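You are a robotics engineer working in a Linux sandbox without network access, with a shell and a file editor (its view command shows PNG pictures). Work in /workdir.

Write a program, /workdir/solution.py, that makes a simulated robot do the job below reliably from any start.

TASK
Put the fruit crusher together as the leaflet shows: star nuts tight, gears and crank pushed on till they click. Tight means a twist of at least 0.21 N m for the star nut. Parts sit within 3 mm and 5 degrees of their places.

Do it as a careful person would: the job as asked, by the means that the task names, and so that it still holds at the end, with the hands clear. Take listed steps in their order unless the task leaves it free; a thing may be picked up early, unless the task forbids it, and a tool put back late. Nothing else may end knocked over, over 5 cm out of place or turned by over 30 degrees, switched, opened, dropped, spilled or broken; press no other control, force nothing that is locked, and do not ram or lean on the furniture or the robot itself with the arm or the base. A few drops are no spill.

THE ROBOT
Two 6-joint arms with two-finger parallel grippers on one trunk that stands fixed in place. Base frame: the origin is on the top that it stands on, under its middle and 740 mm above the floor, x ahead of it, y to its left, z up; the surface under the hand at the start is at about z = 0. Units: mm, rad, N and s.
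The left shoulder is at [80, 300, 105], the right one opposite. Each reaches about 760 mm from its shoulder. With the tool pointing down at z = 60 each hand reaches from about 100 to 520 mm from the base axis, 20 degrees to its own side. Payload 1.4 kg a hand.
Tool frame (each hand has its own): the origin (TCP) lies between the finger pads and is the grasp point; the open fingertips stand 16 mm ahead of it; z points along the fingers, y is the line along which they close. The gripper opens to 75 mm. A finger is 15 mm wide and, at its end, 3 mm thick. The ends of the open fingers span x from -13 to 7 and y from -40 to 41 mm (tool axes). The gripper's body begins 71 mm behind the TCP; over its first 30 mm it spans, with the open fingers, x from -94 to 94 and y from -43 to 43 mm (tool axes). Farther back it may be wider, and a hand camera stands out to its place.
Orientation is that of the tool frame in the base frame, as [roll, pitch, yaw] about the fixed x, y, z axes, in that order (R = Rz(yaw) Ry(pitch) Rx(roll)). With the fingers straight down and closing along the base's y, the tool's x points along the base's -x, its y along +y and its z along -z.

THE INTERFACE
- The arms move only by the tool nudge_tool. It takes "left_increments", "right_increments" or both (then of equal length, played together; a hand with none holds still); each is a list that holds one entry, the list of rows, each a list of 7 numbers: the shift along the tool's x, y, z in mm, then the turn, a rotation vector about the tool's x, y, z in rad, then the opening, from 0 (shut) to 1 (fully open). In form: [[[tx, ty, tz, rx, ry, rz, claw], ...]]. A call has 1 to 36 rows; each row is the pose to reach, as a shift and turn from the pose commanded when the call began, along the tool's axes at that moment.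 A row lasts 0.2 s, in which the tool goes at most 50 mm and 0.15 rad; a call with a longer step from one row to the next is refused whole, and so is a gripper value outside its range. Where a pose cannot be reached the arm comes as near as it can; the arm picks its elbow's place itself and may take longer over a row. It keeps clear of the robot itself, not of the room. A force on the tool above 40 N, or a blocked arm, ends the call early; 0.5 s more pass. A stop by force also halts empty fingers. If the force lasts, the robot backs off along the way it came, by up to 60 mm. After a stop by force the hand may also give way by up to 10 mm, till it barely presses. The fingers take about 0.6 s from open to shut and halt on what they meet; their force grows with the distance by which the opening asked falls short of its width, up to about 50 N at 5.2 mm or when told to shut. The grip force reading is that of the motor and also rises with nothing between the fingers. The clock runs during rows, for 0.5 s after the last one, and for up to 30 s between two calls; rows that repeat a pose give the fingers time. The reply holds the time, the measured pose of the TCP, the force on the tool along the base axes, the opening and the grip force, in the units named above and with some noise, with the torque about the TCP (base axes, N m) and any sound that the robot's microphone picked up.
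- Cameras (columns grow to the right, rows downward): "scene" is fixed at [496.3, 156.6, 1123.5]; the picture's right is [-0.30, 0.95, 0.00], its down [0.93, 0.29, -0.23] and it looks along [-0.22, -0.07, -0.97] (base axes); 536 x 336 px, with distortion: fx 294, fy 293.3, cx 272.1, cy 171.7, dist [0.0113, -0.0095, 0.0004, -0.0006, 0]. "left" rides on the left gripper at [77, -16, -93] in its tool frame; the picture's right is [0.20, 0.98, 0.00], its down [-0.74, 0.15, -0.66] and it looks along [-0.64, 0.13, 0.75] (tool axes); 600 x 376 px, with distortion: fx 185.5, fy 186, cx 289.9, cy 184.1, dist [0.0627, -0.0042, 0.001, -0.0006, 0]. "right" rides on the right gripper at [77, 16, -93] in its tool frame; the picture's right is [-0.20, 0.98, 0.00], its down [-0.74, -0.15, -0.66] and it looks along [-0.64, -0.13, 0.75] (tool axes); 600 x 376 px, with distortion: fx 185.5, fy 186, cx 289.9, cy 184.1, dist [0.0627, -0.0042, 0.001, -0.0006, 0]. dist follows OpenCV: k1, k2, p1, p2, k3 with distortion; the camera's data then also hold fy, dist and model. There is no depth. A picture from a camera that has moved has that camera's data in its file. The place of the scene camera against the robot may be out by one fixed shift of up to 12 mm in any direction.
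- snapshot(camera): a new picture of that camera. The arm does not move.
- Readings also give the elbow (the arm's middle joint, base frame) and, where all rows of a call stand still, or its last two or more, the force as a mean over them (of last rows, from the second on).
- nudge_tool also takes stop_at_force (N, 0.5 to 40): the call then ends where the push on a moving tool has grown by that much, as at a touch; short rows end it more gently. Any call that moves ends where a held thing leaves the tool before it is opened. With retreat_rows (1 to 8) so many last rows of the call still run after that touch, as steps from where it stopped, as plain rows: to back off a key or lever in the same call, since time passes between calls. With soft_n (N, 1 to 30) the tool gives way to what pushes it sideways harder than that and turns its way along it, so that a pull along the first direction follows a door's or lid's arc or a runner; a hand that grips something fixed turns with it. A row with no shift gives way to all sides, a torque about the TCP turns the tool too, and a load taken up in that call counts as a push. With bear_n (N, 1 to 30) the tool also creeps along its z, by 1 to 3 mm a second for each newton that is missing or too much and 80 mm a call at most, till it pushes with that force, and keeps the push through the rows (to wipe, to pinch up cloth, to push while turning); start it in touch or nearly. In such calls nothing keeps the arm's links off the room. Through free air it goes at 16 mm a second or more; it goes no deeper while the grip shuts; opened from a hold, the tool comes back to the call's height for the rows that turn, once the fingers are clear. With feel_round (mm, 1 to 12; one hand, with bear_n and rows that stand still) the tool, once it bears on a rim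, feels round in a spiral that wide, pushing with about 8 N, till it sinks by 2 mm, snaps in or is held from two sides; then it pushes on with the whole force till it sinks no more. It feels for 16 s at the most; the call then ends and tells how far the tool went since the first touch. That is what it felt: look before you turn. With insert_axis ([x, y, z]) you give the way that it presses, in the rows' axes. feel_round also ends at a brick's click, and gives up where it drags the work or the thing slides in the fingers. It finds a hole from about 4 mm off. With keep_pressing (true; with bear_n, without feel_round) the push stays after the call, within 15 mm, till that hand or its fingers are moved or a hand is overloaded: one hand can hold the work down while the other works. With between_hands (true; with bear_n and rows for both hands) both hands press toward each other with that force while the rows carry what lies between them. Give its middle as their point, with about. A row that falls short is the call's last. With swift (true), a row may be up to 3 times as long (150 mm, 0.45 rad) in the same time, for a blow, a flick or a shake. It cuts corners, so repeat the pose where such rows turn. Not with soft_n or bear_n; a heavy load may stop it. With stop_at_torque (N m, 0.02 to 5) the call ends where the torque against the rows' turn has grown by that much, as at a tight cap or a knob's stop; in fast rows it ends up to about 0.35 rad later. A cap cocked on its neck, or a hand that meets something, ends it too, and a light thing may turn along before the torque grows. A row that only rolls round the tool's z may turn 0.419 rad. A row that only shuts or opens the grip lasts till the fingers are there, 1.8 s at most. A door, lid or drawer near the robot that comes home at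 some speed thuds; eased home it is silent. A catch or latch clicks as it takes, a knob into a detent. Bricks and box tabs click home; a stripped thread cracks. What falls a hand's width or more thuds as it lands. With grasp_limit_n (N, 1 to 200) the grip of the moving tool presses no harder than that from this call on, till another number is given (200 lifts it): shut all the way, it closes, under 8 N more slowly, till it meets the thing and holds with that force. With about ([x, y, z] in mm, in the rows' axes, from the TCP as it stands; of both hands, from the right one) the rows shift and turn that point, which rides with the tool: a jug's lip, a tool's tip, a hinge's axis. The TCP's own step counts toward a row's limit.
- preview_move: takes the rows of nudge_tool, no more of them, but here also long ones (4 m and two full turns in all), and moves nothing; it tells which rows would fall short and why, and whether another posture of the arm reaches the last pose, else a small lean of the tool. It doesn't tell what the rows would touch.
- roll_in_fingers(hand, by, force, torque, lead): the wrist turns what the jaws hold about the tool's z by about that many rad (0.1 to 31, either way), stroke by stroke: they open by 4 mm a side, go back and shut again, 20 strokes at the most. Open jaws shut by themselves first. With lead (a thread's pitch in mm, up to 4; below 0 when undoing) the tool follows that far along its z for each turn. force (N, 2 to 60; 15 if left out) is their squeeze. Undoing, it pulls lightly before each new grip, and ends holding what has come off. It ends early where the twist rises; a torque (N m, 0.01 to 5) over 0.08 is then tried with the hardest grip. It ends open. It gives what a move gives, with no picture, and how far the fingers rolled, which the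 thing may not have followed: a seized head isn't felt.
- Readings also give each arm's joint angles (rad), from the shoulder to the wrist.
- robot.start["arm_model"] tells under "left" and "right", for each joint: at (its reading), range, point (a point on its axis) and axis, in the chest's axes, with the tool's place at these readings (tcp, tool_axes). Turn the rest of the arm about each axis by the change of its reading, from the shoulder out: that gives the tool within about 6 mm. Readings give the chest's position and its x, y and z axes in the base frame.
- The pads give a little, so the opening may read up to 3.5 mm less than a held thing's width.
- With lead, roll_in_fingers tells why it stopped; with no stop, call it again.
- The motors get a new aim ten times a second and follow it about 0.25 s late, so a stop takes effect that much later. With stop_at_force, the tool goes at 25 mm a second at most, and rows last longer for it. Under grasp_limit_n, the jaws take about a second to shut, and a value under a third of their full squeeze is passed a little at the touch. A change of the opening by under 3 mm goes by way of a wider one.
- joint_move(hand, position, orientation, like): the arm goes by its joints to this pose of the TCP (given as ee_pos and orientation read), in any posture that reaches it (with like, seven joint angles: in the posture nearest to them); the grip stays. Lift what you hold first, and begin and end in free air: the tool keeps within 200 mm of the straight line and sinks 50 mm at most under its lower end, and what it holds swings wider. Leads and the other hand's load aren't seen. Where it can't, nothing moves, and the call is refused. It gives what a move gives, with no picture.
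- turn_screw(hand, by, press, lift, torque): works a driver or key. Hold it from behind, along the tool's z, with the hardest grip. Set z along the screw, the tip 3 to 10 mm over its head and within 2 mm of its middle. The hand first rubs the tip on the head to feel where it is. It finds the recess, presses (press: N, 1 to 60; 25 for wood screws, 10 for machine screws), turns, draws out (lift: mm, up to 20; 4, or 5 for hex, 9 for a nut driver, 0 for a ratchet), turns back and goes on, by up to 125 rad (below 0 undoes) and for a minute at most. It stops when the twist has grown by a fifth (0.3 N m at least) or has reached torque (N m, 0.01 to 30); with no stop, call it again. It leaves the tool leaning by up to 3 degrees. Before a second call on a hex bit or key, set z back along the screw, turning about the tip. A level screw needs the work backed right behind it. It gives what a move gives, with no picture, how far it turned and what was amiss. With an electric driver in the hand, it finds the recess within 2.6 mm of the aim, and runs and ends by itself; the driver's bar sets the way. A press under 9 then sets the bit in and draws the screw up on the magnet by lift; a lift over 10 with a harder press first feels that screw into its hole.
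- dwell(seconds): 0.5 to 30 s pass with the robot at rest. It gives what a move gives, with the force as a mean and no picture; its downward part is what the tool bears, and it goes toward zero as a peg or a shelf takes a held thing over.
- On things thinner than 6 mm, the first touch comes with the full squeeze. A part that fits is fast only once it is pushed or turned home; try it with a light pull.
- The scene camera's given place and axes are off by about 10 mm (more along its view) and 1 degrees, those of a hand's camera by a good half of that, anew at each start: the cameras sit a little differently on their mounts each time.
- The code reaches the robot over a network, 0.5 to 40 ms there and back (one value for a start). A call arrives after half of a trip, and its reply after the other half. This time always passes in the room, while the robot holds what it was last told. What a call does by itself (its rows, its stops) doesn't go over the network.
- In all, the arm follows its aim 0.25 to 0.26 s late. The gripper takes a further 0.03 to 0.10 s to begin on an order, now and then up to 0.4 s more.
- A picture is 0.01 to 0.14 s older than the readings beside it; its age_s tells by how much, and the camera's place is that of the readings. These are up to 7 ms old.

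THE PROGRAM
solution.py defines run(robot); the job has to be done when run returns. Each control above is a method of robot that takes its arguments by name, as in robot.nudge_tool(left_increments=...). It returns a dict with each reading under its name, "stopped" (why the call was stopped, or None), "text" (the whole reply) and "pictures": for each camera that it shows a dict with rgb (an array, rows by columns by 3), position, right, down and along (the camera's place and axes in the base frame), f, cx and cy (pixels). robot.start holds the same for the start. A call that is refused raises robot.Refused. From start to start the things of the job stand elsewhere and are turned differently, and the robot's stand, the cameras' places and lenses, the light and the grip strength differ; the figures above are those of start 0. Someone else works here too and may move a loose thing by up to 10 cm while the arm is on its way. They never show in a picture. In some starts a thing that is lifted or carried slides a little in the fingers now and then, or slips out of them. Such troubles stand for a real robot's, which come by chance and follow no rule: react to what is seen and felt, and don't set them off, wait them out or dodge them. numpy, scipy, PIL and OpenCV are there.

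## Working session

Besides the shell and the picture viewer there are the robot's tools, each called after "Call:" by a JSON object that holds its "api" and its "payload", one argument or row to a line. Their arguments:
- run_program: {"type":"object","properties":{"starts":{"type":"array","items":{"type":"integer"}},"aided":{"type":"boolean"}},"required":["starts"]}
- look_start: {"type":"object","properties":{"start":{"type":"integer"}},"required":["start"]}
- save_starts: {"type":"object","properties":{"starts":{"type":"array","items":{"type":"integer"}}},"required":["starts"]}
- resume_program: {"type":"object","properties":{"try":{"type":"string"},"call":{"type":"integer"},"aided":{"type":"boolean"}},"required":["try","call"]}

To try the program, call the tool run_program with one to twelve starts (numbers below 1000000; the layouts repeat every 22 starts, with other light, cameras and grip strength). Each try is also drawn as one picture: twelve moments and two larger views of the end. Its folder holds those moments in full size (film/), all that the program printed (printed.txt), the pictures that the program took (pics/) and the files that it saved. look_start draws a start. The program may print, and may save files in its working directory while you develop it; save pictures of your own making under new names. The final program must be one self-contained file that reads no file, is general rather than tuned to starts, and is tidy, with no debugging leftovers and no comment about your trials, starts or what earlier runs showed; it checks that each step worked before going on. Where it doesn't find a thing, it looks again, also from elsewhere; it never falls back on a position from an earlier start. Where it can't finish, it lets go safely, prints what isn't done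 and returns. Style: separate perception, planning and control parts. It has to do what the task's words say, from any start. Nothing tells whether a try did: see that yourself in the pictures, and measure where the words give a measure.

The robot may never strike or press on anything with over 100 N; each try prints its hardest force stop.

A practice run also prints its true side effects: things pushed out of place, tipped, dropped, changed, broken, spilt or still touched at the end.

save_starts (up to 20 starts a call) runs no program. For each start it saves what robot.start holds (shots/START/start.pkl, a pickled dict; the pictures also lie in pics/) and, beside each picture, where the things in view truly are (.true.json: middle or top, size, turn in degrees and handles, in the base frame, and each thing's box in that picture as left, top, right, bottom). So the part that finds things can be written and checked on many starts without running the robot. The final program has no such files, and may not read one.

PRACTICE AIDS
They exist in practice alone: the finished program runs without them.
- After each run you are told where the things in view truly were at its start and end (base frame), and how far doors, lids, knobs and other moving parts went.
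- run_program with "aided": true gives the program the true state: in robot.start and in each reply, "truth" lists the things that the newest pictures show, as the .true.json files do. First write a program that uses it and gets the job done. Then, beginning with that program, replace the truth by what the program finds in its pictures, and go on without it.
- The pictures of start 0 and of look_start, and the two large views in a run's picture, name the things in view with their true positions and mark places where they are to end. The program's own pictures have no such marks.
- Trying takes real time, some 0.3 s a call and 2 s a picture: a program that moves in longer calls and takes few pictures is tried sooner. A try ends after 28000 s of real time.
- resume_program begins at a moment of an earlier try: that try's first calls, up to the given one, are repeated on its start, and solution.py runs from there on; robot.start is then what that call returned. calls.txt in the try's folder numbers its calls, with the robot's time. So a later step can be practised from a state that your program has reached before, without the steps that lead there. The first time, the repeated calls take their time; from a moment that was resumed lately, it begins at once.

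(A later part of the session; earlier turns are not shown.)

```bash
cd /workdir && cat src/a_*.py src/b_*.py src/c_*.py
```

```text
"""Assembles the fruit crusher: dish, bearings, rollers, hopper, star nuts, gears, crank."""
import functools
import itertools
import math
from dataclasses import dataclass, field

import cv2
import numpy as np
from scipy.sparse.csgraph import dijkstra
from scipy.spatial.transform import Rotation

cv2.setNumThreads(1)

# ======================================================================
# Geometry: poses are 4 x 4 matrices, lengths are mm, angles are rad
# ======================================================================

X, Y, Z = np.eye(3)
PI = math.pi
DEG = PI / 180


def unit(v):
    v = np.asarray(v, float)
    return v / np.maximum(np.linalg.norm(v, axis=-1, keepdims=True), 1e-12)


def norm(v):
    return float(np.linalg.norm(v))


def wrap(angle, period=2 * PI):
    return (angle + period / 2) % period - period / 2


def pose(rotation=None, position=(0, 0, 0)):
    t = np.eye(4)
    if rotation is not None:
        t[:3, :3] = rotation
    t[:3, 3] = position
    return t


def shift(x=0.0, y=0.0, z=0.0):
    return pose(None, (x, y, z))


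def turn(vector):
    return pose(cv2.Rodrigues(np.asarray(vector, float))[0])


def turn_about(axis, angles):
    """Turns about axis number 0, 1 or 2: one pose for each of the angles."""
    i, j = (axis + 1) % 3, (axis + 2) % 3
    t = np.zeros(np.shape(angles) + (4, 4))
    t[..., axis, axis] = t[..., 3, 3] = 1
    t[..., i, i] = t[..., j, j] = np.cos(angles)
    t[..., j, i] = np.sin(angles)
    t[..., i, j] = -t[..., j, i]
    return t


rot_x, rot_y, rot_z = (functools.partial(turn_about, axis) for axis in range(3))


def inverse(t):
    return np.linalg.inv(t)


def apply(t, points):
    """The points, moved by a pose or by each of a stack of poses."""
    points = np.asarray(points, float)
    offset = t[..., :3, 3] if points.ndim == 1 else t[..., None, :3, 3]
    return points @ np.swapaxes(t[..., :3, :3], -1, -2) + offset


def rotation_vector(t):
    r = t[:3, :3]
    v = np.array([r[2, 1] - r[1, 2], r[0, 2] - r[2, 0], r[1, 0] - r[0, 1]]) / 2
    sine, cosine = math.sqrt(v @ v), (r[0, 0] + r[1, 1] + r[2, 2] - 1) / 2
    if cosine < -0.9:
        return Rotation.from_matrix(r).as_rotvec()
    return v * (math.atan2(sine, cosine) / sine if sine > 1e-9 else 1.0)


def from_twist(v):
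    """The pose that is shifted by v[:3] and turned by the rotation vector v[3:]."""
    t = turn(v[3:])
    t[:3, 3] = v[:3]
    return t


def to_twist(t):
    return np.concatenate([t[:3, 3], rotation_vector(t)])


def adjoint(t):
    """Carries small twists from the axes of t into the axes that t is given in."""
    r, (x, y, z) = t[:3, :3], t[:3, 3]
    a = np.zeros((6, 6))
    a[:3, :3] = a[3:, 3:] = r
    a[:3, 3:] = np.array([[0, -z, y], [z, 0, -x], [-y, x, 0]]) @ r
    return a


def difference(a, b):
    """Distance and angle between two poses."""
    v = to_twist(inverse(a) @ b)
    return norm(v[:3]), norm(v[3:])


def between(a, b, fraction):
    return a @ from_twist(to_twist(inverse(a) @ b) * fraction)


def moved(t, offset):
    """The pose t (or a stack of them), shifted along the axes that it is given in."""
    t = t.copy()
    t[..., :3, 3] += offset
    return t


def turned(t, vector, about):
    """The pose t, turned by a rotation vector about a point."""
    return shift(*about) @ turn(vector) @ shift(*-np.asarray(about)) @ t


def axes_pose(z, x, position=(0, 0, 0)):
    """The pose with this z axis whose x axis is nearest to x."""
    z = unit(z)
    x = unit(np.asarray(x, float) - z * np.dot(x, z))
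    return pose(np.column_stack([x, np.cross(z, x), z]), position)


def heading(angle):
    return np.array([math.cos(angle), math.sin(angle), 0.0])


def yaw_of(v):
    return math.atan2(v[1], v[0])


def angle_between(a, b):
    return math.acos(np.clip(unit(a) @ unit(b), -1, 1))


def turn_onto(a, b):
    """The shortest rotation vector that takes direction a to direction b."""
    return unit(np.cross(a, b)) * angle_between(a, b)


# ======================================================================
# Shapes: every thing is a union of convex solids
# ======================================================================

class Solid:
    """The convex solid between two polygons with equally many corners.

    A smooth one shows no edges along its side; crispness weighs its edges in a fit.
    """

    def __init__(self, first, second, tint=None, smooth=False, crispness=1.0):
        a, b, n = np.array(first, float), np.array(second, float), len(first)
        self.first, self.second, self.tint, self.crispness = a, b, tint, crispness
        self.corners = np.vstack([a, b])
        a_next, b_next = np.roll(a, -1, 0), np.roll(b, -1, 0)
        normals = unit(np.vstack([np.cross(b_next - a, b - a_next),
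                                  np.cross(a - a[0], a_next - a[0]).sum(0),
                                  np.cross(b - b[0], b_next - b[0]).sum(0)]))
        middles = np.vstack([(a + a_next + b + b_next) / 4, a.mean(0), b.mean(0)])
        self.normals = normals * np.sign(((middles - self.corners.mean(0)) * normals).sum(1))[:, None]
        self.offsets = (self.normals * middles).sum(1)
        side = np.arange(n)
        self.starts, self.ends = np.vstack([a, b, a]), np.vstack([a_next, b_next, b])
        self.faces = np.vstack([np.c_[side, side * 0 + n], np.c_[side, side * 0 + n + 1], np.c_[side, side - 1] % n])
        self.sharp = np.r_[np.ones(2 * n, bool), np.full(n, not smooth)]

    def skin(self, spacing):
        """Points all over the surface, no farther apart than spacing."""
        def patch(p, q, r, s):
            u = np.linspace(0, 1, int(max(norm(q - p), norm(s - r)) / spacing) + 2)[:, None, None]
            v = np.linspace(0, 1, int(max(norm(r - p), norm(s - q)) / spacing) + 2)[:, None]
            return ((p + u * (q - p)) * (1 - v) + (r + u * (s - r)) * v).reshape(-1, 3)

        a, b = self.first, self.second
        sides = [patch(a[i - 1], a[i], b[i - 1], b[i]) for i in range(len(a))]
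        caps = [patch(c[i], c[i + 1], c[-1 - i], c[-2 - i]) for c in (a, b) for i in range((len(a) - 1) // 2)]
        return np.vstack(sides + caps)


def prism(outline, z0, z1, top=None, **look):
    top = outline if top is None else top
    return Solid(np.c_[outline, np.full(len(outline), z0)], np.c_[top, np.full(len(top), z1)], **look)


def rectangle(x0, x1, y0, y1):
    return np.array([[x0, y0], [x1, y0], [x1, y1], [x0, y1]], float)


def rounded(half_x, half_y, radius):
    return np.array([np.array([sx * (half_x - radius), sy * (half_y - radius)]) + radius * heading(a)[:2]
                     for k, (sx, sy) in enumerate(((1, 1), (-1, 1), (-1, -1), (1, -1)))
                     for a in (k + np.array([0, 0.5, 1])) * PI / 2])


def box(x0, x1, y0, y1, z0, z1, **look):
    return prism(rectangle(x0, x1, y0, y1), z0, z1, **look)


def circle(radius, corners):
    a = np.arange(corners) * 2 * PI / corners
    return 2 * radius / (1 + math.cos(PI / corners)) * np.c_[np.cos(a), np.sin(a)]


def cylinder(radius, z0, z1, top_radius=None, at=(0, 0), corners=16, **look):
    return prism(circle(radius, corners) + at, z0, z1, circle(top_radius or radius, corners) + at,
                 smooth=True, **look)


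def walls(inner, outer, z0, z1, inner_top=None, outer_top=None, **look):
    """The solids that fill the space between two closed outlines."""
    inner_top = inner if inner_top is None else inner_top
    outer_top = outer if outer_top is None else outer_top
    return [prism([inner[i - 1], inner[i], outer[i], outer[i - 1]], z0, z1,
                  [inner_top[i - 1], inner_top[i], outer_top[i], outer_top[i - 1]], **look)
            for i in range(len(inner))]


@dataclass
class Edges:
    """Points along edges, with the normals of the two faces that meet at each."""
    points: np.ndarray
    directions: np.ndarray
    normals: np.ndarray
    lengths: np.ndarray
    sharp: np.ndarray
    crispness: np.ndarray
    tints: np.ndarray

    def __getitem__(self, which):
        return Edges(*(values[which] for values in vars(self).values()))

    @staticmethod
    def joined(parts):
        return Edges(*(np.concatenate(values) for values in zip(*(vars(p).values() for p in parts))))

    @staticmethod
    def of_solid(solid, spacing):
        spans = solid.ends - solid.starts
        lengths = np.linalg.norm(spans, axis=1)
        counts = np.maximum(np.round(lengths / spacing), 1).astype(int)
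        edge = np.repeat(np.arange(len(spans)), counts)
        fraction = np.concatenate([(np.arange(n) + 0.5) / n for n in counts])
        return Edges(solid.starts[edge] + fraction[:, None] * spans[edge], unit(spans)[edge],
                     solid.normals[solid.faces][edge], (lengths / counts)[edge], solid.sharp[edge],
                     np.full(len(edge), solid.crispness), np.full(len(edge), TINTS.index(solid.tint)))

    @staticmethod
    def of_hole(x, y, z, radius, facing):
        """The rim of a hole in a face that looks along +z or -z."""
        a = np.arange(16) * PI / 8
        return Edges(np.c_[x + radius * np.cos(a), y + radius * np.sin(a), np.full(16, z)],
                     np.c_[-np.sin(a), np.cos(a), 0 * a], np.tile(facing * Z, (16, 2, 1)),
                     np.full(16, radius * PI / 8), np.ones(16, bool), np.ones(16), np.zeros(16, int))


TINTS = [None, "green", "brass", "white", "black", "red", "grey"]


class Shape:
    """Solids and holes, with edge points for fitting and skin points for clearance."""

    def __init__(self, solids, spacing, holes=()):
        self.solids, self.spacing, self.holes = solids, spacing, holes
        self.corners = np.vstack([s.corners for s in solids])
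        self.low, self.high = self.corners.min(0), self.corners.max(0)
        self.middle = (self.low + self.high) / 2
        self.radius = np.linalg.norm(self.corners - self.middle, axis=1).max()
        self.planes = [np.array([np.c_[s.normals, -s.offsets] for s in solids if len(s.normals) == n], np.float32)
                       for n in sorted({len(s.normals) for s in solids})]

    def _distances(self, points):
        """For each solid, a lower bound of each point's distance to it; below zero inside."""
        columns = np.vstack([points.T, np.ones(len(points))]).astype(np.float32)
        return np.vstack([(planes.reshape(-1, 4) @ columns).reshape(*planes.shape[:2], -1).max(1)
                          for planes in self.planes])

    def outside_by(self, points):
        return self._distances(points).min(0)

    def edges(self):
        """All edges but those that are buried, or are only a seam in a flat face."""
        edges = Edges.joined([Edges.of_solid(s, self.spacing) for s in self.solids])
        first, across = edges.normals[:, 0], np.cross(edges.directions, edges.normals[:, 0])
        filled = sum(self.outside_by(edges.points + 0.2 * (math.cos(a) * first + math.sin(a) * across)) < 1e-3
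                     for a in (np.arange(16) + 0.5) * PI / 8)
        alone = (self._distances(edges.points) < 0.05).sum(0) == 1
        creases = edges[(filled < 15) & (alone | (np.abs(filled - 8) > 1))]
        return Edges.joined([creases] + [Edges.of_hole(*hole) for hole in self.holes])

    @functools.cache
    def skin(self, spacing):
        """Points all over the outside, about that far apart."""
        points = np.vstack([self.corners] + [s.skin(spacing) for s in self.solids])
        points = points[self.outside_by(points) > -0.1]
        return points[np.unique(np.floor(points / (0.7 * spacing)), axis=0, return_index=True)[1]]

    def hides(self, eye, points, margin):
        """Which points lie behind the shape, grown by margin, as seen from the eye."""
        rays = points - eye
        along = np.clip(rays @ (self.middle - eye) / (rays * rays).sum(1), 0, 1)
        near = np.linalg.norm(eye + along[:, None] * rays - self.middle, axis=1) < self.radius + 2 * abs(margin)
        if near.any():
            columns, hit = rays[near].T.astype(np.float32), False
            for planes in self.planes:
                rate = (planes[..., :3].reshape(-1, 3) @ columns).reshape(*planes.shape[:2], -1) + np.float32(1e-7)
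                crossing = (margin - planes @ np.append(eye, 1)).astype(np.float32)[..., None] / rate
                enters = np.where(rate < 0, crossing, 0).max(1)
                leaves = np.where(rate > 0, crossing, 1).min(1)
                hit = hit | (np.maximum(enters, 0) < np.minimum(leaves, 1)).any(0)
            near[near] = hit
        return near

    def edges_seen_from(self, eye):
        """The edges that are in sight, and which of them lie on an outline."""
        edges = self.edges
        facing = np.einsum("nkj,nj->nk", edges.normals, eye - edges.points) > 0
        outline = facing[:, 0] != facing[:, 1]
        index = np.flatnonzero(outline | (edges.sharp & facing[:, 0]))
        index = index[~self.hides(eye, edges.points[index], -0.08)]
        return edges[index], outline[index]


# ======================================================================
# Models of the crusher's parts and of the hands
# ======================================================================

BOARD_TOP = 12.0
WALL_MIDDLE, WALL_TOP, SLOT_FLOOR, SLOT_X = 56.15, 104.3, 69.0, 22.0
STUD_X, STUD_TOP, AXLE_HEIGHT, PLATE = 95.0, 116.0, 82.0, 2.0
COLLAR, SHORT_END, LONG_END = 68.0, 88.0, 107.0
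SIGNS = (1, -1)


def span(sign, a, b):
    return sorted((sign * a, sign * b))


def frame_shape():
    """x runs along the frame, y toward the side of the gears."""
    solids = [box(-108, 108, -75, 75, 0, 7, tint="green")]
    for s in SIGNS:
        y = span(s, 50.3, 62)
        solids += [box(-105.3, 105.3, *y, 7, SLOT_FLOOR, tint="green"),
                   box(*span(s, 85, 105.3), -50.3, 50.3, 94, WALL_TOP, tint="green"),
                   box(*span(s, 68.5, 72.5), -50.3, 50.3, 7, 13, tint="green"),
                   cylinder(3.15, WALL_TOP, STUD_TOP, at=(s * STUD_X, 0), corners=12)]
        solids += [box(*x, *y, SLOT_FLOOR, WALL_TOP, tint="green")
                   for x in ((-105.3, -32.65), (-11.35, 11.35), (32.65, 105.3))]
    return Shape(solids, 3.0)


def board_shape():
    """The origin lies in the middle of the top."""
    return Shape([box(-165, 165, -430, 430, -BOARD_TOP, 0)], 8.0)


def dish_shape():
    solids = walls(rounded(59.7, 40, 3.5), rounded(62.2, 42.5, 6), 0, 36, rounded(62.5, 43.5, 3.5),
                   rounded(65, 46, 6), tint="white", smooth=True)
    return Shape(solids + [prism(rounded(59.7, 40, 3.5), 0, 2.5, tint="white", smooth=True, crispness=0.2)], 2.5)


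def bearing_shape():
    """x runs through the fork, z up along its prongs."""
    solids = [box(-8.6, 8.6, -5.4, 5.4, 0, 8, tint="brass")]
    for s in SIGNS:
        prong = [(s * 5.4, 0), (s * 10, 0), (s * 10, 34), (s * 7.8, 34), (s * 5.4, 31)]
        solids.append(Solid([(-8.6, y, z) for y, z in prong], [(8.6, y, z) for y, z in prong], tint="brass"))
        solids += [box(*span(k, 6.5, 8.6), *span(s, 10, 13.1), 0, 34, tint="brass") for k in SIGNS]
    return Shape(solids, 1.2)


def roller_shape(tint, end):
    """z runs from the middle toward the drive end."""
    return Shape([cylinder(19.8, -46.5, 46.5, corners=24, tint=tint, crispness=0.6),
                  cylinder(5, -67, -46.5, corners=12), cylinder(5, 46.5, end, corners=12),
                  cylinder(6.7, COLLAR - 2, COLLAR, corners=12, crispness=0.3)], 1.6)


def hopper_shape():
    def outline(x, y):
        return rectangle(-x, x, -y, y)

    throat = outline(33.8, 43.5)
    solids = walls(throat, outline(107, 61.6), 0, PLATE, tint="grey")
    solids += walls(throat, outline(36.3, 46), PLATE, 68, outline(53.8, 65.7), outline(56.3, 68.2), tint="grey")
    return Shape(solids, 3.0, [(s * STUD_X, 0, PLATE, 4.5, 1) for s in SIGNS])


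def nut_shape():
    """The origin lies at the mouth of the thread; a lobe points along x."""
    lobes = [cylinder(5.5, 10.7, 23, at=9.5 * heading(k * PI / 3)[:2], corners=12, tint="black") for k in range(6)]
    return Shape([cylinder(9.2, 0, 10.7, tint="brass"), cylinder(13.3, 10.7, 23, corners=12, tint="black")] + lobes,
                 1.2, [(0, 0, 0, 3.3, -1)])


def gear_shape(tint):
    """The origin lies at the mouth of the bore on the flat side; z points to the hub."""
    return Shape([cylinder(21.8, 0, 8, corners=24, tint=tint, crispness=0.5), cylinder(11, 8, 20, tint=tint)],
                 1.3, [(0, 0, 20, 5.2, 1), (0, 0, 0, 5.2, -1)])


def crank_shape():
    """The origin lies at the mouth of the bore; x points along the arm, z along the handle."""
    handle = [cylinder(r0, z0, z1, r1, at=(58, 0)) for r0, z0, z1, r1 in
              ((7, 23.5, 30, 9.5), (9.5, 30, 56, 9.5), (9.5, 56, 62, 6))]
    arm = prism(rounded(38.2, 8.9, 2.5) + (28.8, 0), 16.5, 23.5, tint="red", smooth=True)
    return Shape([cylinder(10, 0, 16.5), arm] + handle, 1.4, [(0, 0, 0, 5.2, -1)])


def finger_solids(sign, gap):
    """One finger in the tool's axes, from rows of: z, far edge, inner face, outer face."""
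    rows = ((16, -3.6, -0.4, 2.9), (4, -17.3, 0.3, 5.0), (-5, -25.5, 0.8, 6.5), (-12, -31.7, 1.2, 8.3),
            (-35, -52, 2.5, 17.9), (-60.7, -76, 3.9, 28.6), (-71, -76, 3.9, 28.6))
    cuts = [[(x, sign * (gap / 2 + y), z) for x, y in ((far, inner), (5.8, inner), (5.8, outer), (far, outer))]
            for z, far, inner, outer in rows]
    return [Solid(a, b, tint="black") for a, b in zip(cuts, cuts[1:])]


def open_fingers_shape():
    """Both fingers, fully open, with only the edges that the hand's own camera sees well."""
    shape = Shape(finger_solids(1, FULL_GAP) + finger_solids(-1, FULL_GAP), 1.5)
    edges = Edges.joined([Edges.of_solid(s, 1.5) for s in shape.solids])
    x, z = edges.points[:, 0], edges.points[:, 2]
    shape.edges = edges[((np.abs(edges.directions[:, 2]) > 0.3) | (z > 15.9)) & (z > np.where(x > 0, -60, -35))]
    return shape


def palm_shape():
    return Shape([box(-94, 6, -46, 46, -100, -71), box(-76, 6, -40, 40, -71, -66),
                  cylinder(34, -170, -100, at=(-44, 0), corners=8)], 5.0)


def camera_shape(side):
    stalk = Solid([(-12, y, z) for y, z in rectangle(-5, 5, -120, -110)],
                  [(80, y - 16 * side, z) for y, z in rectangle(-5, 5, -113, -103)])
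    return Shape([stalk, cylinder(21, -122, -80, at=(85, -17 * side), corners=8)], 4.0)


FULL_GAP = 75.0
FINGERS = [Shape(finger_solids(s, 0), 1.6) for s in SIGNS]
PALM = palm_shape()
BLOCK = Shape([box(92, 118, 337, 363, 0, 14)], 3.0)
LINK_SHAPES = {1: Shape([box(-38, 38, -45, 45, -35, 300)], 20.0), 2: Shape([box(-95, -15, -38, 38, 0, 280)], 20.0),
               3: Shape([box(-80, 35, -38, 38, 10, 110)], 20.0)}
```

```bash
cd /workdir && cat src/d_*.py src/e_*.py src/f_*.py src/g_*.py
```

```text
# ======================================================================
# The kinds of parts: how each may lie, and how it may be held
# ======================================================================

PAD = np.array([(5.8, 0, 16), (-3.6, 0, 16), (-17.3, 0, 4), (-31.7, 0, -12), (5.8, 0, -12)])
PAD_MIDDLE = np.array([-4, 0, 5])


@dataclass
class Grip:
    """The tool's pose in a part's axes; only some grips are fit for mounting the part."""
    tool: np.ndarray
    width: float
    cost: float
    mounts: bool


def grid(xs, ys, zs):
    return np.stack(np.meshgrid(xs, ys, zs, indexing="ij"), -1).reshape(-1, 3).astype(float)


def pinches(patch, across, width, down, degrees, fences=(), mounts=True, cost=0.0):
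    """Grips that close along across and cover the patch as well as the fences allow.

    The fingers come along down, turned about across by each of the degrees. A fence (n, d) keeps them at n.p >= d.
    """
    middle, offsets = patch.mean(0), grid(np.arange(-18, 6), 0, np.arange(-6, 19))
    grips = []
    for sign, angle in itertools.product(SIGNS, degrees):
        axes = turn(unit(across) * angle * DEG) @ axes_pose(down, np.cross(sign * np.asarray(across), down))
        x, _, z = np.moveaxis((patch - middle) @ axes[:3, :3] + offsets[:, None], -1, 0)
        inside = np.min([5.8 - x, 16 - z, 0.66 * (x + 3.6) + 0.75 * (16 - z), z + 12], axis=0)
        misses = 1 - np.clip(inside / 2.5, 0, 1).mean(1) + 0.004 * np.linalg.norm(offsets - PAD_MIDDLE, axis=1)
        corners = middle + (PAD - offsets[:, None]) @ axes[:3, :3].T
        for normal, least in fences:
            misses[(corners @ normal).min(1) < least] = 9
        best = misses.argmin()
        if misses[best] < 0.7:
            grips.append(Grip(moved(axes, middle) @ shift(*-offsets[best]), width, cost + 4 * misses[best], mounts))
    return grips


def wall_pinches(rim, outward, slope, depth, places):
    """Grips on a thin wall that leans outward by slope, at places along its rim."""
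    along, down = np.cross(Z, outward), -unit(Z + math.tan(slope) * outward)
    patch = rim + grid((-6, 0, 6), np.linspace(2, depth, 4), 0)[:, :2] @ np.array([along, down])
    return [grip for place in places
            for grip in pinches(patch + place * along, np.cross(down, along), 2.5, down, range(-30, 31, 15),
                                [(-down, -down @ rim - depth - 5)], cost=abs(place) / 60)]


@dataclass(eq=False)
class Kind:
    """What is known of a thing beforehand. The first of its rests is the one that it is put down in."""
    name: str
    shape: Shape
    tint: str = None
    symmetry: int = 1
    rests: tuple = (np.eye(4),)
    grips: list = ()
    weight: float = 0.3
    teeter: float = 0.0

    @property
    def round(self):
        return self.symmetry > 12

    @property
    def symmetries(self):
        return rot_z(np.arange(self.symmetry) * 2 * PI / self.symmetry)

    def standing(self, rotation, x, y, z):
        """The pose with this rotation in which the thing's middle is over x, y and its foot at z."""
        middle, foot = apply(rotation, self.shape.middle), apply(rotation, self.shape.corners)[:, 2].min()
        return moved(rotation, (x - middle[0], y - middle[1], z - foot))


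def steps(first, last):
    return np.arange(first, last + 1, 7.5)


def bearing_kind():
    faces, flanges = grid(0, (-8, 8), (16, 21, 26, 31)), grid((-7.5, 7.5), 0, (8, 14, 20, 26))
    grips = (pinches(faces, X, 17.2, -Z, steps(-45, 45), [(Z, 4)])
             + pinches(grid(0, (-8, 8), (8, 14, 20, 26)), X, 17.2, -Z, steps(-90, -30), [(Z, 3), (Y, -10.5)], cost=0.3)
             + pinches(flanges + 6 * Z, Y, 26.2, -Z, steps(-30, 30), [(Z, 5)], mounts=False)
             + pinches(flanges, Y, 26.2, -Z, steps(30, 90), [(Z, 3), (X, -6.3)], mounts=False))
    return Kind("bearing", bearing_shape(), "brass", 2, (np.eye(4), rot_y(PI / 2), rot_x(PI / 2), rot_x(PI)),
                grips, 0.6, 14 * DEG)


def roller_kind(tint, end):
    grips = [grip for depth in (2.5, 5.5)
             for grip in pinches(grid(0, (-depth, depth), (-2, 3, 8)), X, 39.6, -Y, range(-45, 46, 15),
                                 [(Y, -depth - 5)], cost=1.5 / depth)]
    return Kind(tint + " roller", roller_shape(tint, end), tint, 36, (rot_x(PI / 2),), grips, 2.0)


def nut_kind():
    flats, lobes = grid((-4.75, 4.75), 0, (13, 16, 19, 22)), grid(0, (-2, 2), (13, 16, 19, 22))
    grips = (pinches(flats, Y, 27.5, -Z, steps(-45, 45), [(Z, 4)])
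             + pinches(flats, Y, 27.5, -Z, range(-45, 46, 15), [(Z, 14.5)])
             + pinches(lobes, X, 30, -Z, steps(-90, -30), [(Z, 2.5), (Y, -11)], mounts=False)
             + pinches(lobes, X, 30, -Z, steps(-150, -90), [(-Z, -20.5), (Y, -11)], mounts=False))
    return Kind("star nut", nut_shape(), "black", 6, (np.eye(4), rot_x(92 * DEG), rot_x(69 * DEG), rot_x(PI)),
                grips, 0.3, 20 * DEG)


def gear_kind(tint):
    grips = pinches(grid(0, (-2, 2), (11, 13, 15, 17, 19)), X, 22, -Z, steps(0, 60), [(Z, 9.3)])
    return Kind(tint + " gear", gear_shape(tint), tint, 24, (np.eye(4), rot_x(PI)), grips, 0.2)


def crank_kind():
    grips = pinches(grid((-2, 2), 0, (7, 10, 13, 16)), Y, 20, -Z, steps(-75, 0), [(Z, 2.5)])
    for sign in SIGNS:
        grips += pinches(grid(58, (-2, 2), (36, 42, 48, 54)), X, 19, -Z, sign * steps(30, 90),
                         [(Z, 26), (-sign * Y, -7.3)], mounts=False)
    return Kind("crank", crank_shape(), "red", 1, (rot_y(14 * DEG), rot_x(PI / 2), rot_x(-PI / 2)),
                grips, 0.5, 14 * DEG)


BOARD = Kind("board", board_shape())
FRAME = Kind("frame", frame_shape(), "green", 2)
DISH = Kind("pulp dish", dish_shape(), "white", 2, weight=0.8,
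            grips=wall_pinches(np.array([63.7, 0, 36]), X, 4.5 * DEG, 9, (-15, 0, 15)))
HOPPER = Kind("hopper", hopper_shape(), "grey", 2, weight=2.5,
              grips=wall_pinches(np.array([55, 0, 68]), X, 16.9 * DEG, 19, (0,))
              + wall_pinches(np.array([0, 67, 68]), Y, 18.6 * DEG, 19, (0,)))
BEARING, NUT, CRANK = bearing_kind(), nut_kind(), crank_kind()
WHITE_ROLLER, BLACK_ROLLER = roller_kind("white", LONG_END), roller_kind("black", SHORT_END)
WHITE_GEAR, BLACK_GEAR = gear_kind("white"), gear_kind("black")


@dataclass(eq=False)
class Seat:
    """Where a part belongs, in the frame's axes; it gets there from travel away, along -outward."""
    name: str
    kind: Kind
    local: np.ndarray
    outward: np.ndarray
    travel: float
    part: object = None


def leaflet():
    """The seats, in the leaflet's order."""
    level = rot_x(-PI / 2)
    seats = [Seat("pulp dish", DISH, shift(z=7), Z, WALL_TOP - 7)]
    seats += [Seat("bearing", BEARING, shift(x * SLOT_X, y * WALL_MIDDLE, SLOT_FLOOR) @ rot_z(PI / 2),
                   Z, WALL_TOP - SLOT_FLOOR) for y in SIGNS for x in SIGNS]
    seats += [Seat(kind.name, kind, shift(x * SLOT_X, 0, AXLE_HEIGHT) @ level, Z, 26)
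              for x, kind in ((1, WHITE_ROLLER), (-1, BLACK_ROLLER))]
    seats += [Seat("hopper", HOPPER, shift(z=WALL_TOP), Z, STUD_TOP - WALL_TOP)]
    seats += [Seat("star nut", NUT, shift(x * STUD_X, 0, WALL_TOP + PLATE), Z, STUD_TOP - WALL_TOP - PLATE)
              for x in (-1, 1)]
    seats += [Seat(kind.name, kind, shift(x * SLOT_X, COLLAR, AXLE_HEIGHT) @ level, Y, end - COLLAR)
              for x, kind, end in ((1, WHITE_GEAR, LONG_END), (-1, BLACK_GEAR, SHORT_END))]
    return seats + [Seat("crank", CRANK, shift(SLOT_X, COLLAR + 20, AXLE_HEIGHT) @ level @ rot_z(PI / 2),
                         Y, LONG_END - COLLAR - 20)]
# ======================================================================
# The arms' kinematics
# ======================================================================

SIDES = {"left": 1.0, "right": -1.0}
JOINT_LOW = np.array([-2.583, -1.536, 0.035, -1.536, 0.035, -2.059])
JOINT_HIGH = np.array([3.019, 2.059, 3.054, 1.536, 3.107, 2.059])
UPPER_ARM, FOREARM, WRIST = np.array([0, 0, 264.0]), np.array([-60, 0, 245.0]), np.array([0, 0, 74.0])
SHOULDER_OUT, TOOL_OUT = 20.0, np.array([44, 0, 166.3])
LINK_MASSES = ((1, (0, 0, 132), 1.24), (2, (-50, 0, 125), 0.85), (3, (-40, 0, 50), 0.46),
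               (4, (0, 0, 0), 0.35), (5, (5, 0, 75), 0.75))
LINK_BALLS = ((1, (0, 0, 130)), (1, (0, 0, 200)), (1, (0, 0, 264)), (2, (-45, 0, 60)), (2, (-55, 0, 120)),
              (2, (-60, 0, 180)), (2, (-60, 0, 245)), (3, (-40, 0, 70)), (4, (0, 0, 0)))
LINK_RADIUS = 42.0


def arm_foot(side):
    return np.array([60, 300 * side, 105.0])


def link_poses(side, q):
    """The six links' poses for joint angles q, or for each of a stack of them."""
    q = np.asarray(q)
    steps = ((arm_foot(side), rot_z(-side * q[..., 0])), (SHOULDER_OUT * X, rot_y(q[..., 1])),
             (UPPER_ARM, rot_y(q[..., 2])), (FOREARM, rot_y(q[..., 3])),
             (WRIST, rot_x(-side * (q[..., 4] - PI / 2))), (0, rot_z(-side * q[..., 5])))
    return list(itertools.accumulate((moved(rotation, offset) for offset, rotation in steps), np.matmul))


def forward(side, q):
    return link_poses(side, q)[5] @ shift(*TOOL_OUT)


def joint_screws(side, q):
    """Each joint's motion as a twist about the origin, in a column."""
    links = link_poses(side, q)
    axes = np.array([link[:3, :3] @ axis for link, axis in zip(links, (-side * Z, Y, Y, Y, -side * X, -side * Z))])
    return np.hstack([np.cross([link[:3, 3] for link in links], axes), axes]).T


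def tool_jacobian(side, q):
    """The TCP's shift and turn for each joint's motion, in a column."""
    return adjoint(shift(*-forward(side, q)[:3, 3])) @ joint_screws(side, q)


def gravity_torques(side, q):
    """What the arm's weight does at each joint, in N m."""
    links, screws, torques = link_poses(side, q), joint_screws(side, q), np.zeros(6)
    for link, middle, mass in LINK_MASSES:
        x, y, _ = apply(links[link], middle)
        torques[:link + 1] += (9.81e-3 * mass * np.array([0, 0, -1, -y, x, 0]) @ screws)[:link + 1]
    return torques


def backward(side, tool):
    """The joint angles for a tool pose, or for a stack of them; NaN where the arm is too short."""
    wrist = tool[..., :3, 3] - tool[..., :3, :3] @ TOOL_OUT - arm_foot(side)
    swing = np.arctan2(wrist[..., 1], wrist[..., 0])
    rest = rot_z(-swing) @ tool
    pitch = wrap(np.arctan2(rest[..., 0, 2], rest[..., 2, 2]) - 2.1) + 2.1
    rest = rot_y(-pitch) @ rest
    yaw = np.arctan2(-rest[..., 1, 2], rest[..., 2, 2])
    rest = rot_x(-yaw) @ rest
    roll = np.arctan2(rest[..., 1, 0], rest[..., 0, 0])
    out = np.hypot(wrist[..., 0], wrist[..., 1]) - SHOULDER_OUT - WRIST[2] * np.sin(pitch)
    up = wrist[..., 2] - WRIST[2] * np.cos(pitch)
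    upper, fore = norm(UPPER_ARM), norm(FOREARM)
    cosine = (out ** 2 + up ** 2 - upper ** 2 - fore ** 2) / (2 * upper * fore)
    bend = np.arccos(np.where(np.abs(cosine) <= 1, cosine, np.nan))
    shoulder = np.arctan2(out, up) - np.arctan2(fore * np.sin(bend), upper + fore * np.cos(bend))
    elbow = bend + math.atan2(-FOREARM[0], FOREARM[2])
    return np.stack([-side * swing, shoulder, elbow, pitch - shoulder - elbow, PI / 2 - side * yaw, -side * roll], -1)


WORK_LOW = np.maximum(JOINT_LOW, [-2.2, -1.2, 0.55, -9, 0.2, -9])
WORK_HIGH = np.minimum(JOINT_HIGH, [1.9, 9, 2.75, 9, 2.95, 9])


def joint_room(q):
    """How far the joints are from the ends of their useful ranges; below zero if out of reach."""
    return np.nan_to_num(np.minimum(q - WORK_LOW, WORK_HIGH - q).min(-1), nan=-9.0)


def camera_mount(side):
    along = np.array([-0.6428, 0.1332 * side, 0.7544])
    return axes_pose(along, (0.2029 * side, 0.9792, 0), (77.4, -16 * side, -94))


# ======================================================================
# Belief: one Kalman filter over the robot's errors and the things' poses
# ======================================================================

def spread(millimetres, degrees):
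    """The covariance of a twist, from standard deviations along and about the three axes."""
    return np.diag(np.r_[np.broadcast_to(millimetres, 3), np.broadcast_to(degrees, 3) * DEG] ** 2)


def in_axes_of(t, covariance):
    """Re-expresses the covariance of a twist in the axes of t, about the same point."""
    a = adjoint(pose(t[:3, :3].T))
    return a @ covariance @ a.T


class Belief:
    def __init__(self):
        self.covariance, self.unknowns = np.zeros((0, 0)), []

    def add(self, unknown, covariance):
        unknown.index = slice(len(self.covariance), len(self.covariance) + 6)
        self.unknowns.append(unknown)
        self.covariance = np.pad(self.covariance, (0, 6))
        self.loosen(unknown, covariance)

    def loosen(self, unknown, covariance, keep=1.0):
        """Keeps that share of the unknown's error and adds a new error to it."""
        self.covariance[unknown.index] *= keep
        self.covariance[:, unknown.index] *= keep
        self.covariance[unknown.index, unknown.index] += covariance

    def covariance_of(self, jacobian):
        return jacobian @ self.covariance @ jacobian.T

    def fuse(self, jacobian, information, pull):
        """Takes in a measurement of jacobian @ errors; pull() is information @ (measured - believed)."""
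        shared = self.covariance @ jacobian.T
        gain = shared @ np.linalg.inv(np.eye(6) + information @ jacobian @ shared)
        self.covariance -= gain @ information @ shared.T
        self.covariance = (self.covariance + self.covariance.T) / 2
        done = np.zeros(len(gain))
        for _ in range(2):
            correction = gain @ (pull() + information @ jacobian @ done) - done
            done += correction
            for unknown in self.unknowns:
                unknown.correct(correction[unknown.index])


class Offsets:
    """One error for each joint of an arm."""

    def __init__(self, belief, deviations):
        self.values = np.zeros(6)
        belief.add(self, np.diag(np.square(deviations)))

    def correct(self, change):
        self.values = self.values + change


class Body:
    """A pose on a parent (None is the room), known up to a small twist in its own axes."""

    def __init__(self, belief, parent, local, covariance):
        self.belief, self.parent, self.local = belief, parent, local
        belief.add(self, covariance)

    @property
    def pose(self):
        return self.parent.pose @ self.local if self.parent else self.local

    def correct(self, change):
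        self.local = self.local @ from_twist(change)

    def jacobian(self):
        """How the body moves in the room with each of the belief's errors."""
        jacobian = self.parent.jacobian() if self.parent else np.zeros((6, len(self.belief.covariance)))
        jacobian[:, self.index] += adjoint(self.pose)
        return jacobian

    def jacobian_from(self, other):
        """How the body moves against another one, in its own axes."""
        return adjoint(inverse(self.pose)) @ (self.jacobian() - other.jacobian())

    def put(self, parent, room_pose, covariance):
        """Forgets the earlier pose."""
        self.parent, self.local = parent, inverse(parent.pose) @ room_pose if parent else room_pose
        self.belief.loosen(self, covariance, keep=0.0)


class Linkage:
    """Where an arm truly is, from the angles that its motors read."""

    SAG = np.array([0, 0.9, 1.0, 6.5, 22, 0]) * 1e-3
    PLAY = np.array([2.8, 0.5, 0.4, 0.4, 1.0, 1.3]) * 1e-3
    WOBBLE = np.array([1.5, 1.2, 1.2, 2.0, 2.0, 2.0]) * 1e-3

    def __init__(self, belief, chest, side):
        self.belief, self.side = belief, side
        self.foot = Body(belief, chest, inverse(chest.local) @ shift(*arm_foot(side)), spread(1.2, 0.15))
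        self.offsets = Offsets(belief, np.array([12, 14, 14, 35, 28, 30]) * 1e-3)
        self.wobble = Offsets(belief, self.WOBBLE)
        self.motors, self.bend = None, np.zeros(6)
        self.tool = Body(belief, self, shift(0.5, 0, 1.5), spread(0.8, 0.15))
        self.camera = Body(belief, self.tool, camera_mount(side), spread((4, 4, 6.5), 0.5))

    def read(self, motors, direction):
        """New motor angles; direction is the way each joint is being pulled, from -1 to 1."""
        if self.motors is not None:
            travel = np.abs(motors - self.motors).max()
            keep = math.exp(-travel / 0.5) * (0.95 if travel > 0.003 else 1.0)
            self.wobble.values = self.wobble.values * keep
            self.belief.loosen(self.wobble, np.diag(self.WOBBLE ** 2) * (1 - keep ** 2), keep)
        self.motors = motors
        self.bend = self.SAG * gravity_torques(self.side, motors) - self.PLAY * direction

    @property
    def errors(self):
        return self.offsets.values + self.wobble.values + self.bend

    @property
    def base(self):
        return self.foot.pose @ shift(*-arm_foot(self.side))

    @property
    def pose(self):
        return self.base @ forward(self.side, self.motors + self.errors)

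    def jacobian(self):
        jacobian = self.foot.jacobian()
        screws = adjoint(self.base) @ joint_screws(self.side, self.motors + self.errors)
        jacobian[:, self.offsets.index] += screws
        jacobian[:, self.wobble.index] += screws
        return jacobian

    def links_at(self, motors):
        base = self.base
        return [base @ link for link in link_poses(self.side, motors + self.errors)]

    def tool_at(self, motors):
        return self.base @ forward(self.side, motors + self.errors) @ self.tool.local

    def motors_for(self, tool):
        return backward(self.side, inverse(self.base) @ tool @ inverse(self.tool.local)) - self.errors


# ======================================================================
# The world as the robot believes it to be
# ======================================================================

class Thing(Body):
    def __init__(self, belief, kind):
        super().__init__(belief, None, np.eye(4), np.zeros((6, 6)))
        self.kind, self.shape, self.known = kind, kind.shape, False

    @property
    def middle(self):
        return apply(self.pose, self.shape.middle)

    def put(self, parent, room_pose, covariance):
        super().put(parent, room_pose, covariance)
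        self.known = True

    def about_middle(self, room_pose, covariance):
        """The covariance of the thing's twist, from one in the room's axes about its middle."""
        a = adjoint(shift(*self.shape.middle) @ pose(room_pose[:3, :3].T))
        return a @ covariance @ a.T


class Hand(Linkage):
    """An arm with its gripper."""

    def __init__(self, belief, chest, name):
        super().__init__(belief, chest, SIDES[name])
        self.name, self.camera_shape = name, camera_shape(SIDES[name])
        self.gap, self.held = FULL_GAP, None

    def fingers(self, tool, gap):
        return [(finger, tool @ shift(y=sign * gap / 2)) for finger, sign in zip(FINGERS, SIGNS)]

    def bodies(self):
        """The shapes of the whole arm, each with its pose."""
        tool, links = self.tool.pose, self.links_at(self.motors)
        return (self.fingers(tool, self.gap) + [(PALM, tool), (self.camera_shape, tool)]
                + [(shape, links[k]) for k, shape in LINK_SHAPES.items()])


class World:
    def __init__(self):
        self.belief = Belief()
        chest = Body(self.belief, None, shift(z=105) @ rot_y(-1 * DEG), spread((5, 4, 3.5), (0.6, 1.0, 1.3)))
        self.hands = [Hand(self.belief, chest, name) for name in SIDES]
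        self.things = []
        self.board, self.frame = self.add(BOARD), self.add(FRAME)

    def add(self, kind):
        self.things.append(Thing(self.belief, kind))
        return self.things[-1]

    def other(self, hand):
        return self.hands[hand is self.hands[0]]
```

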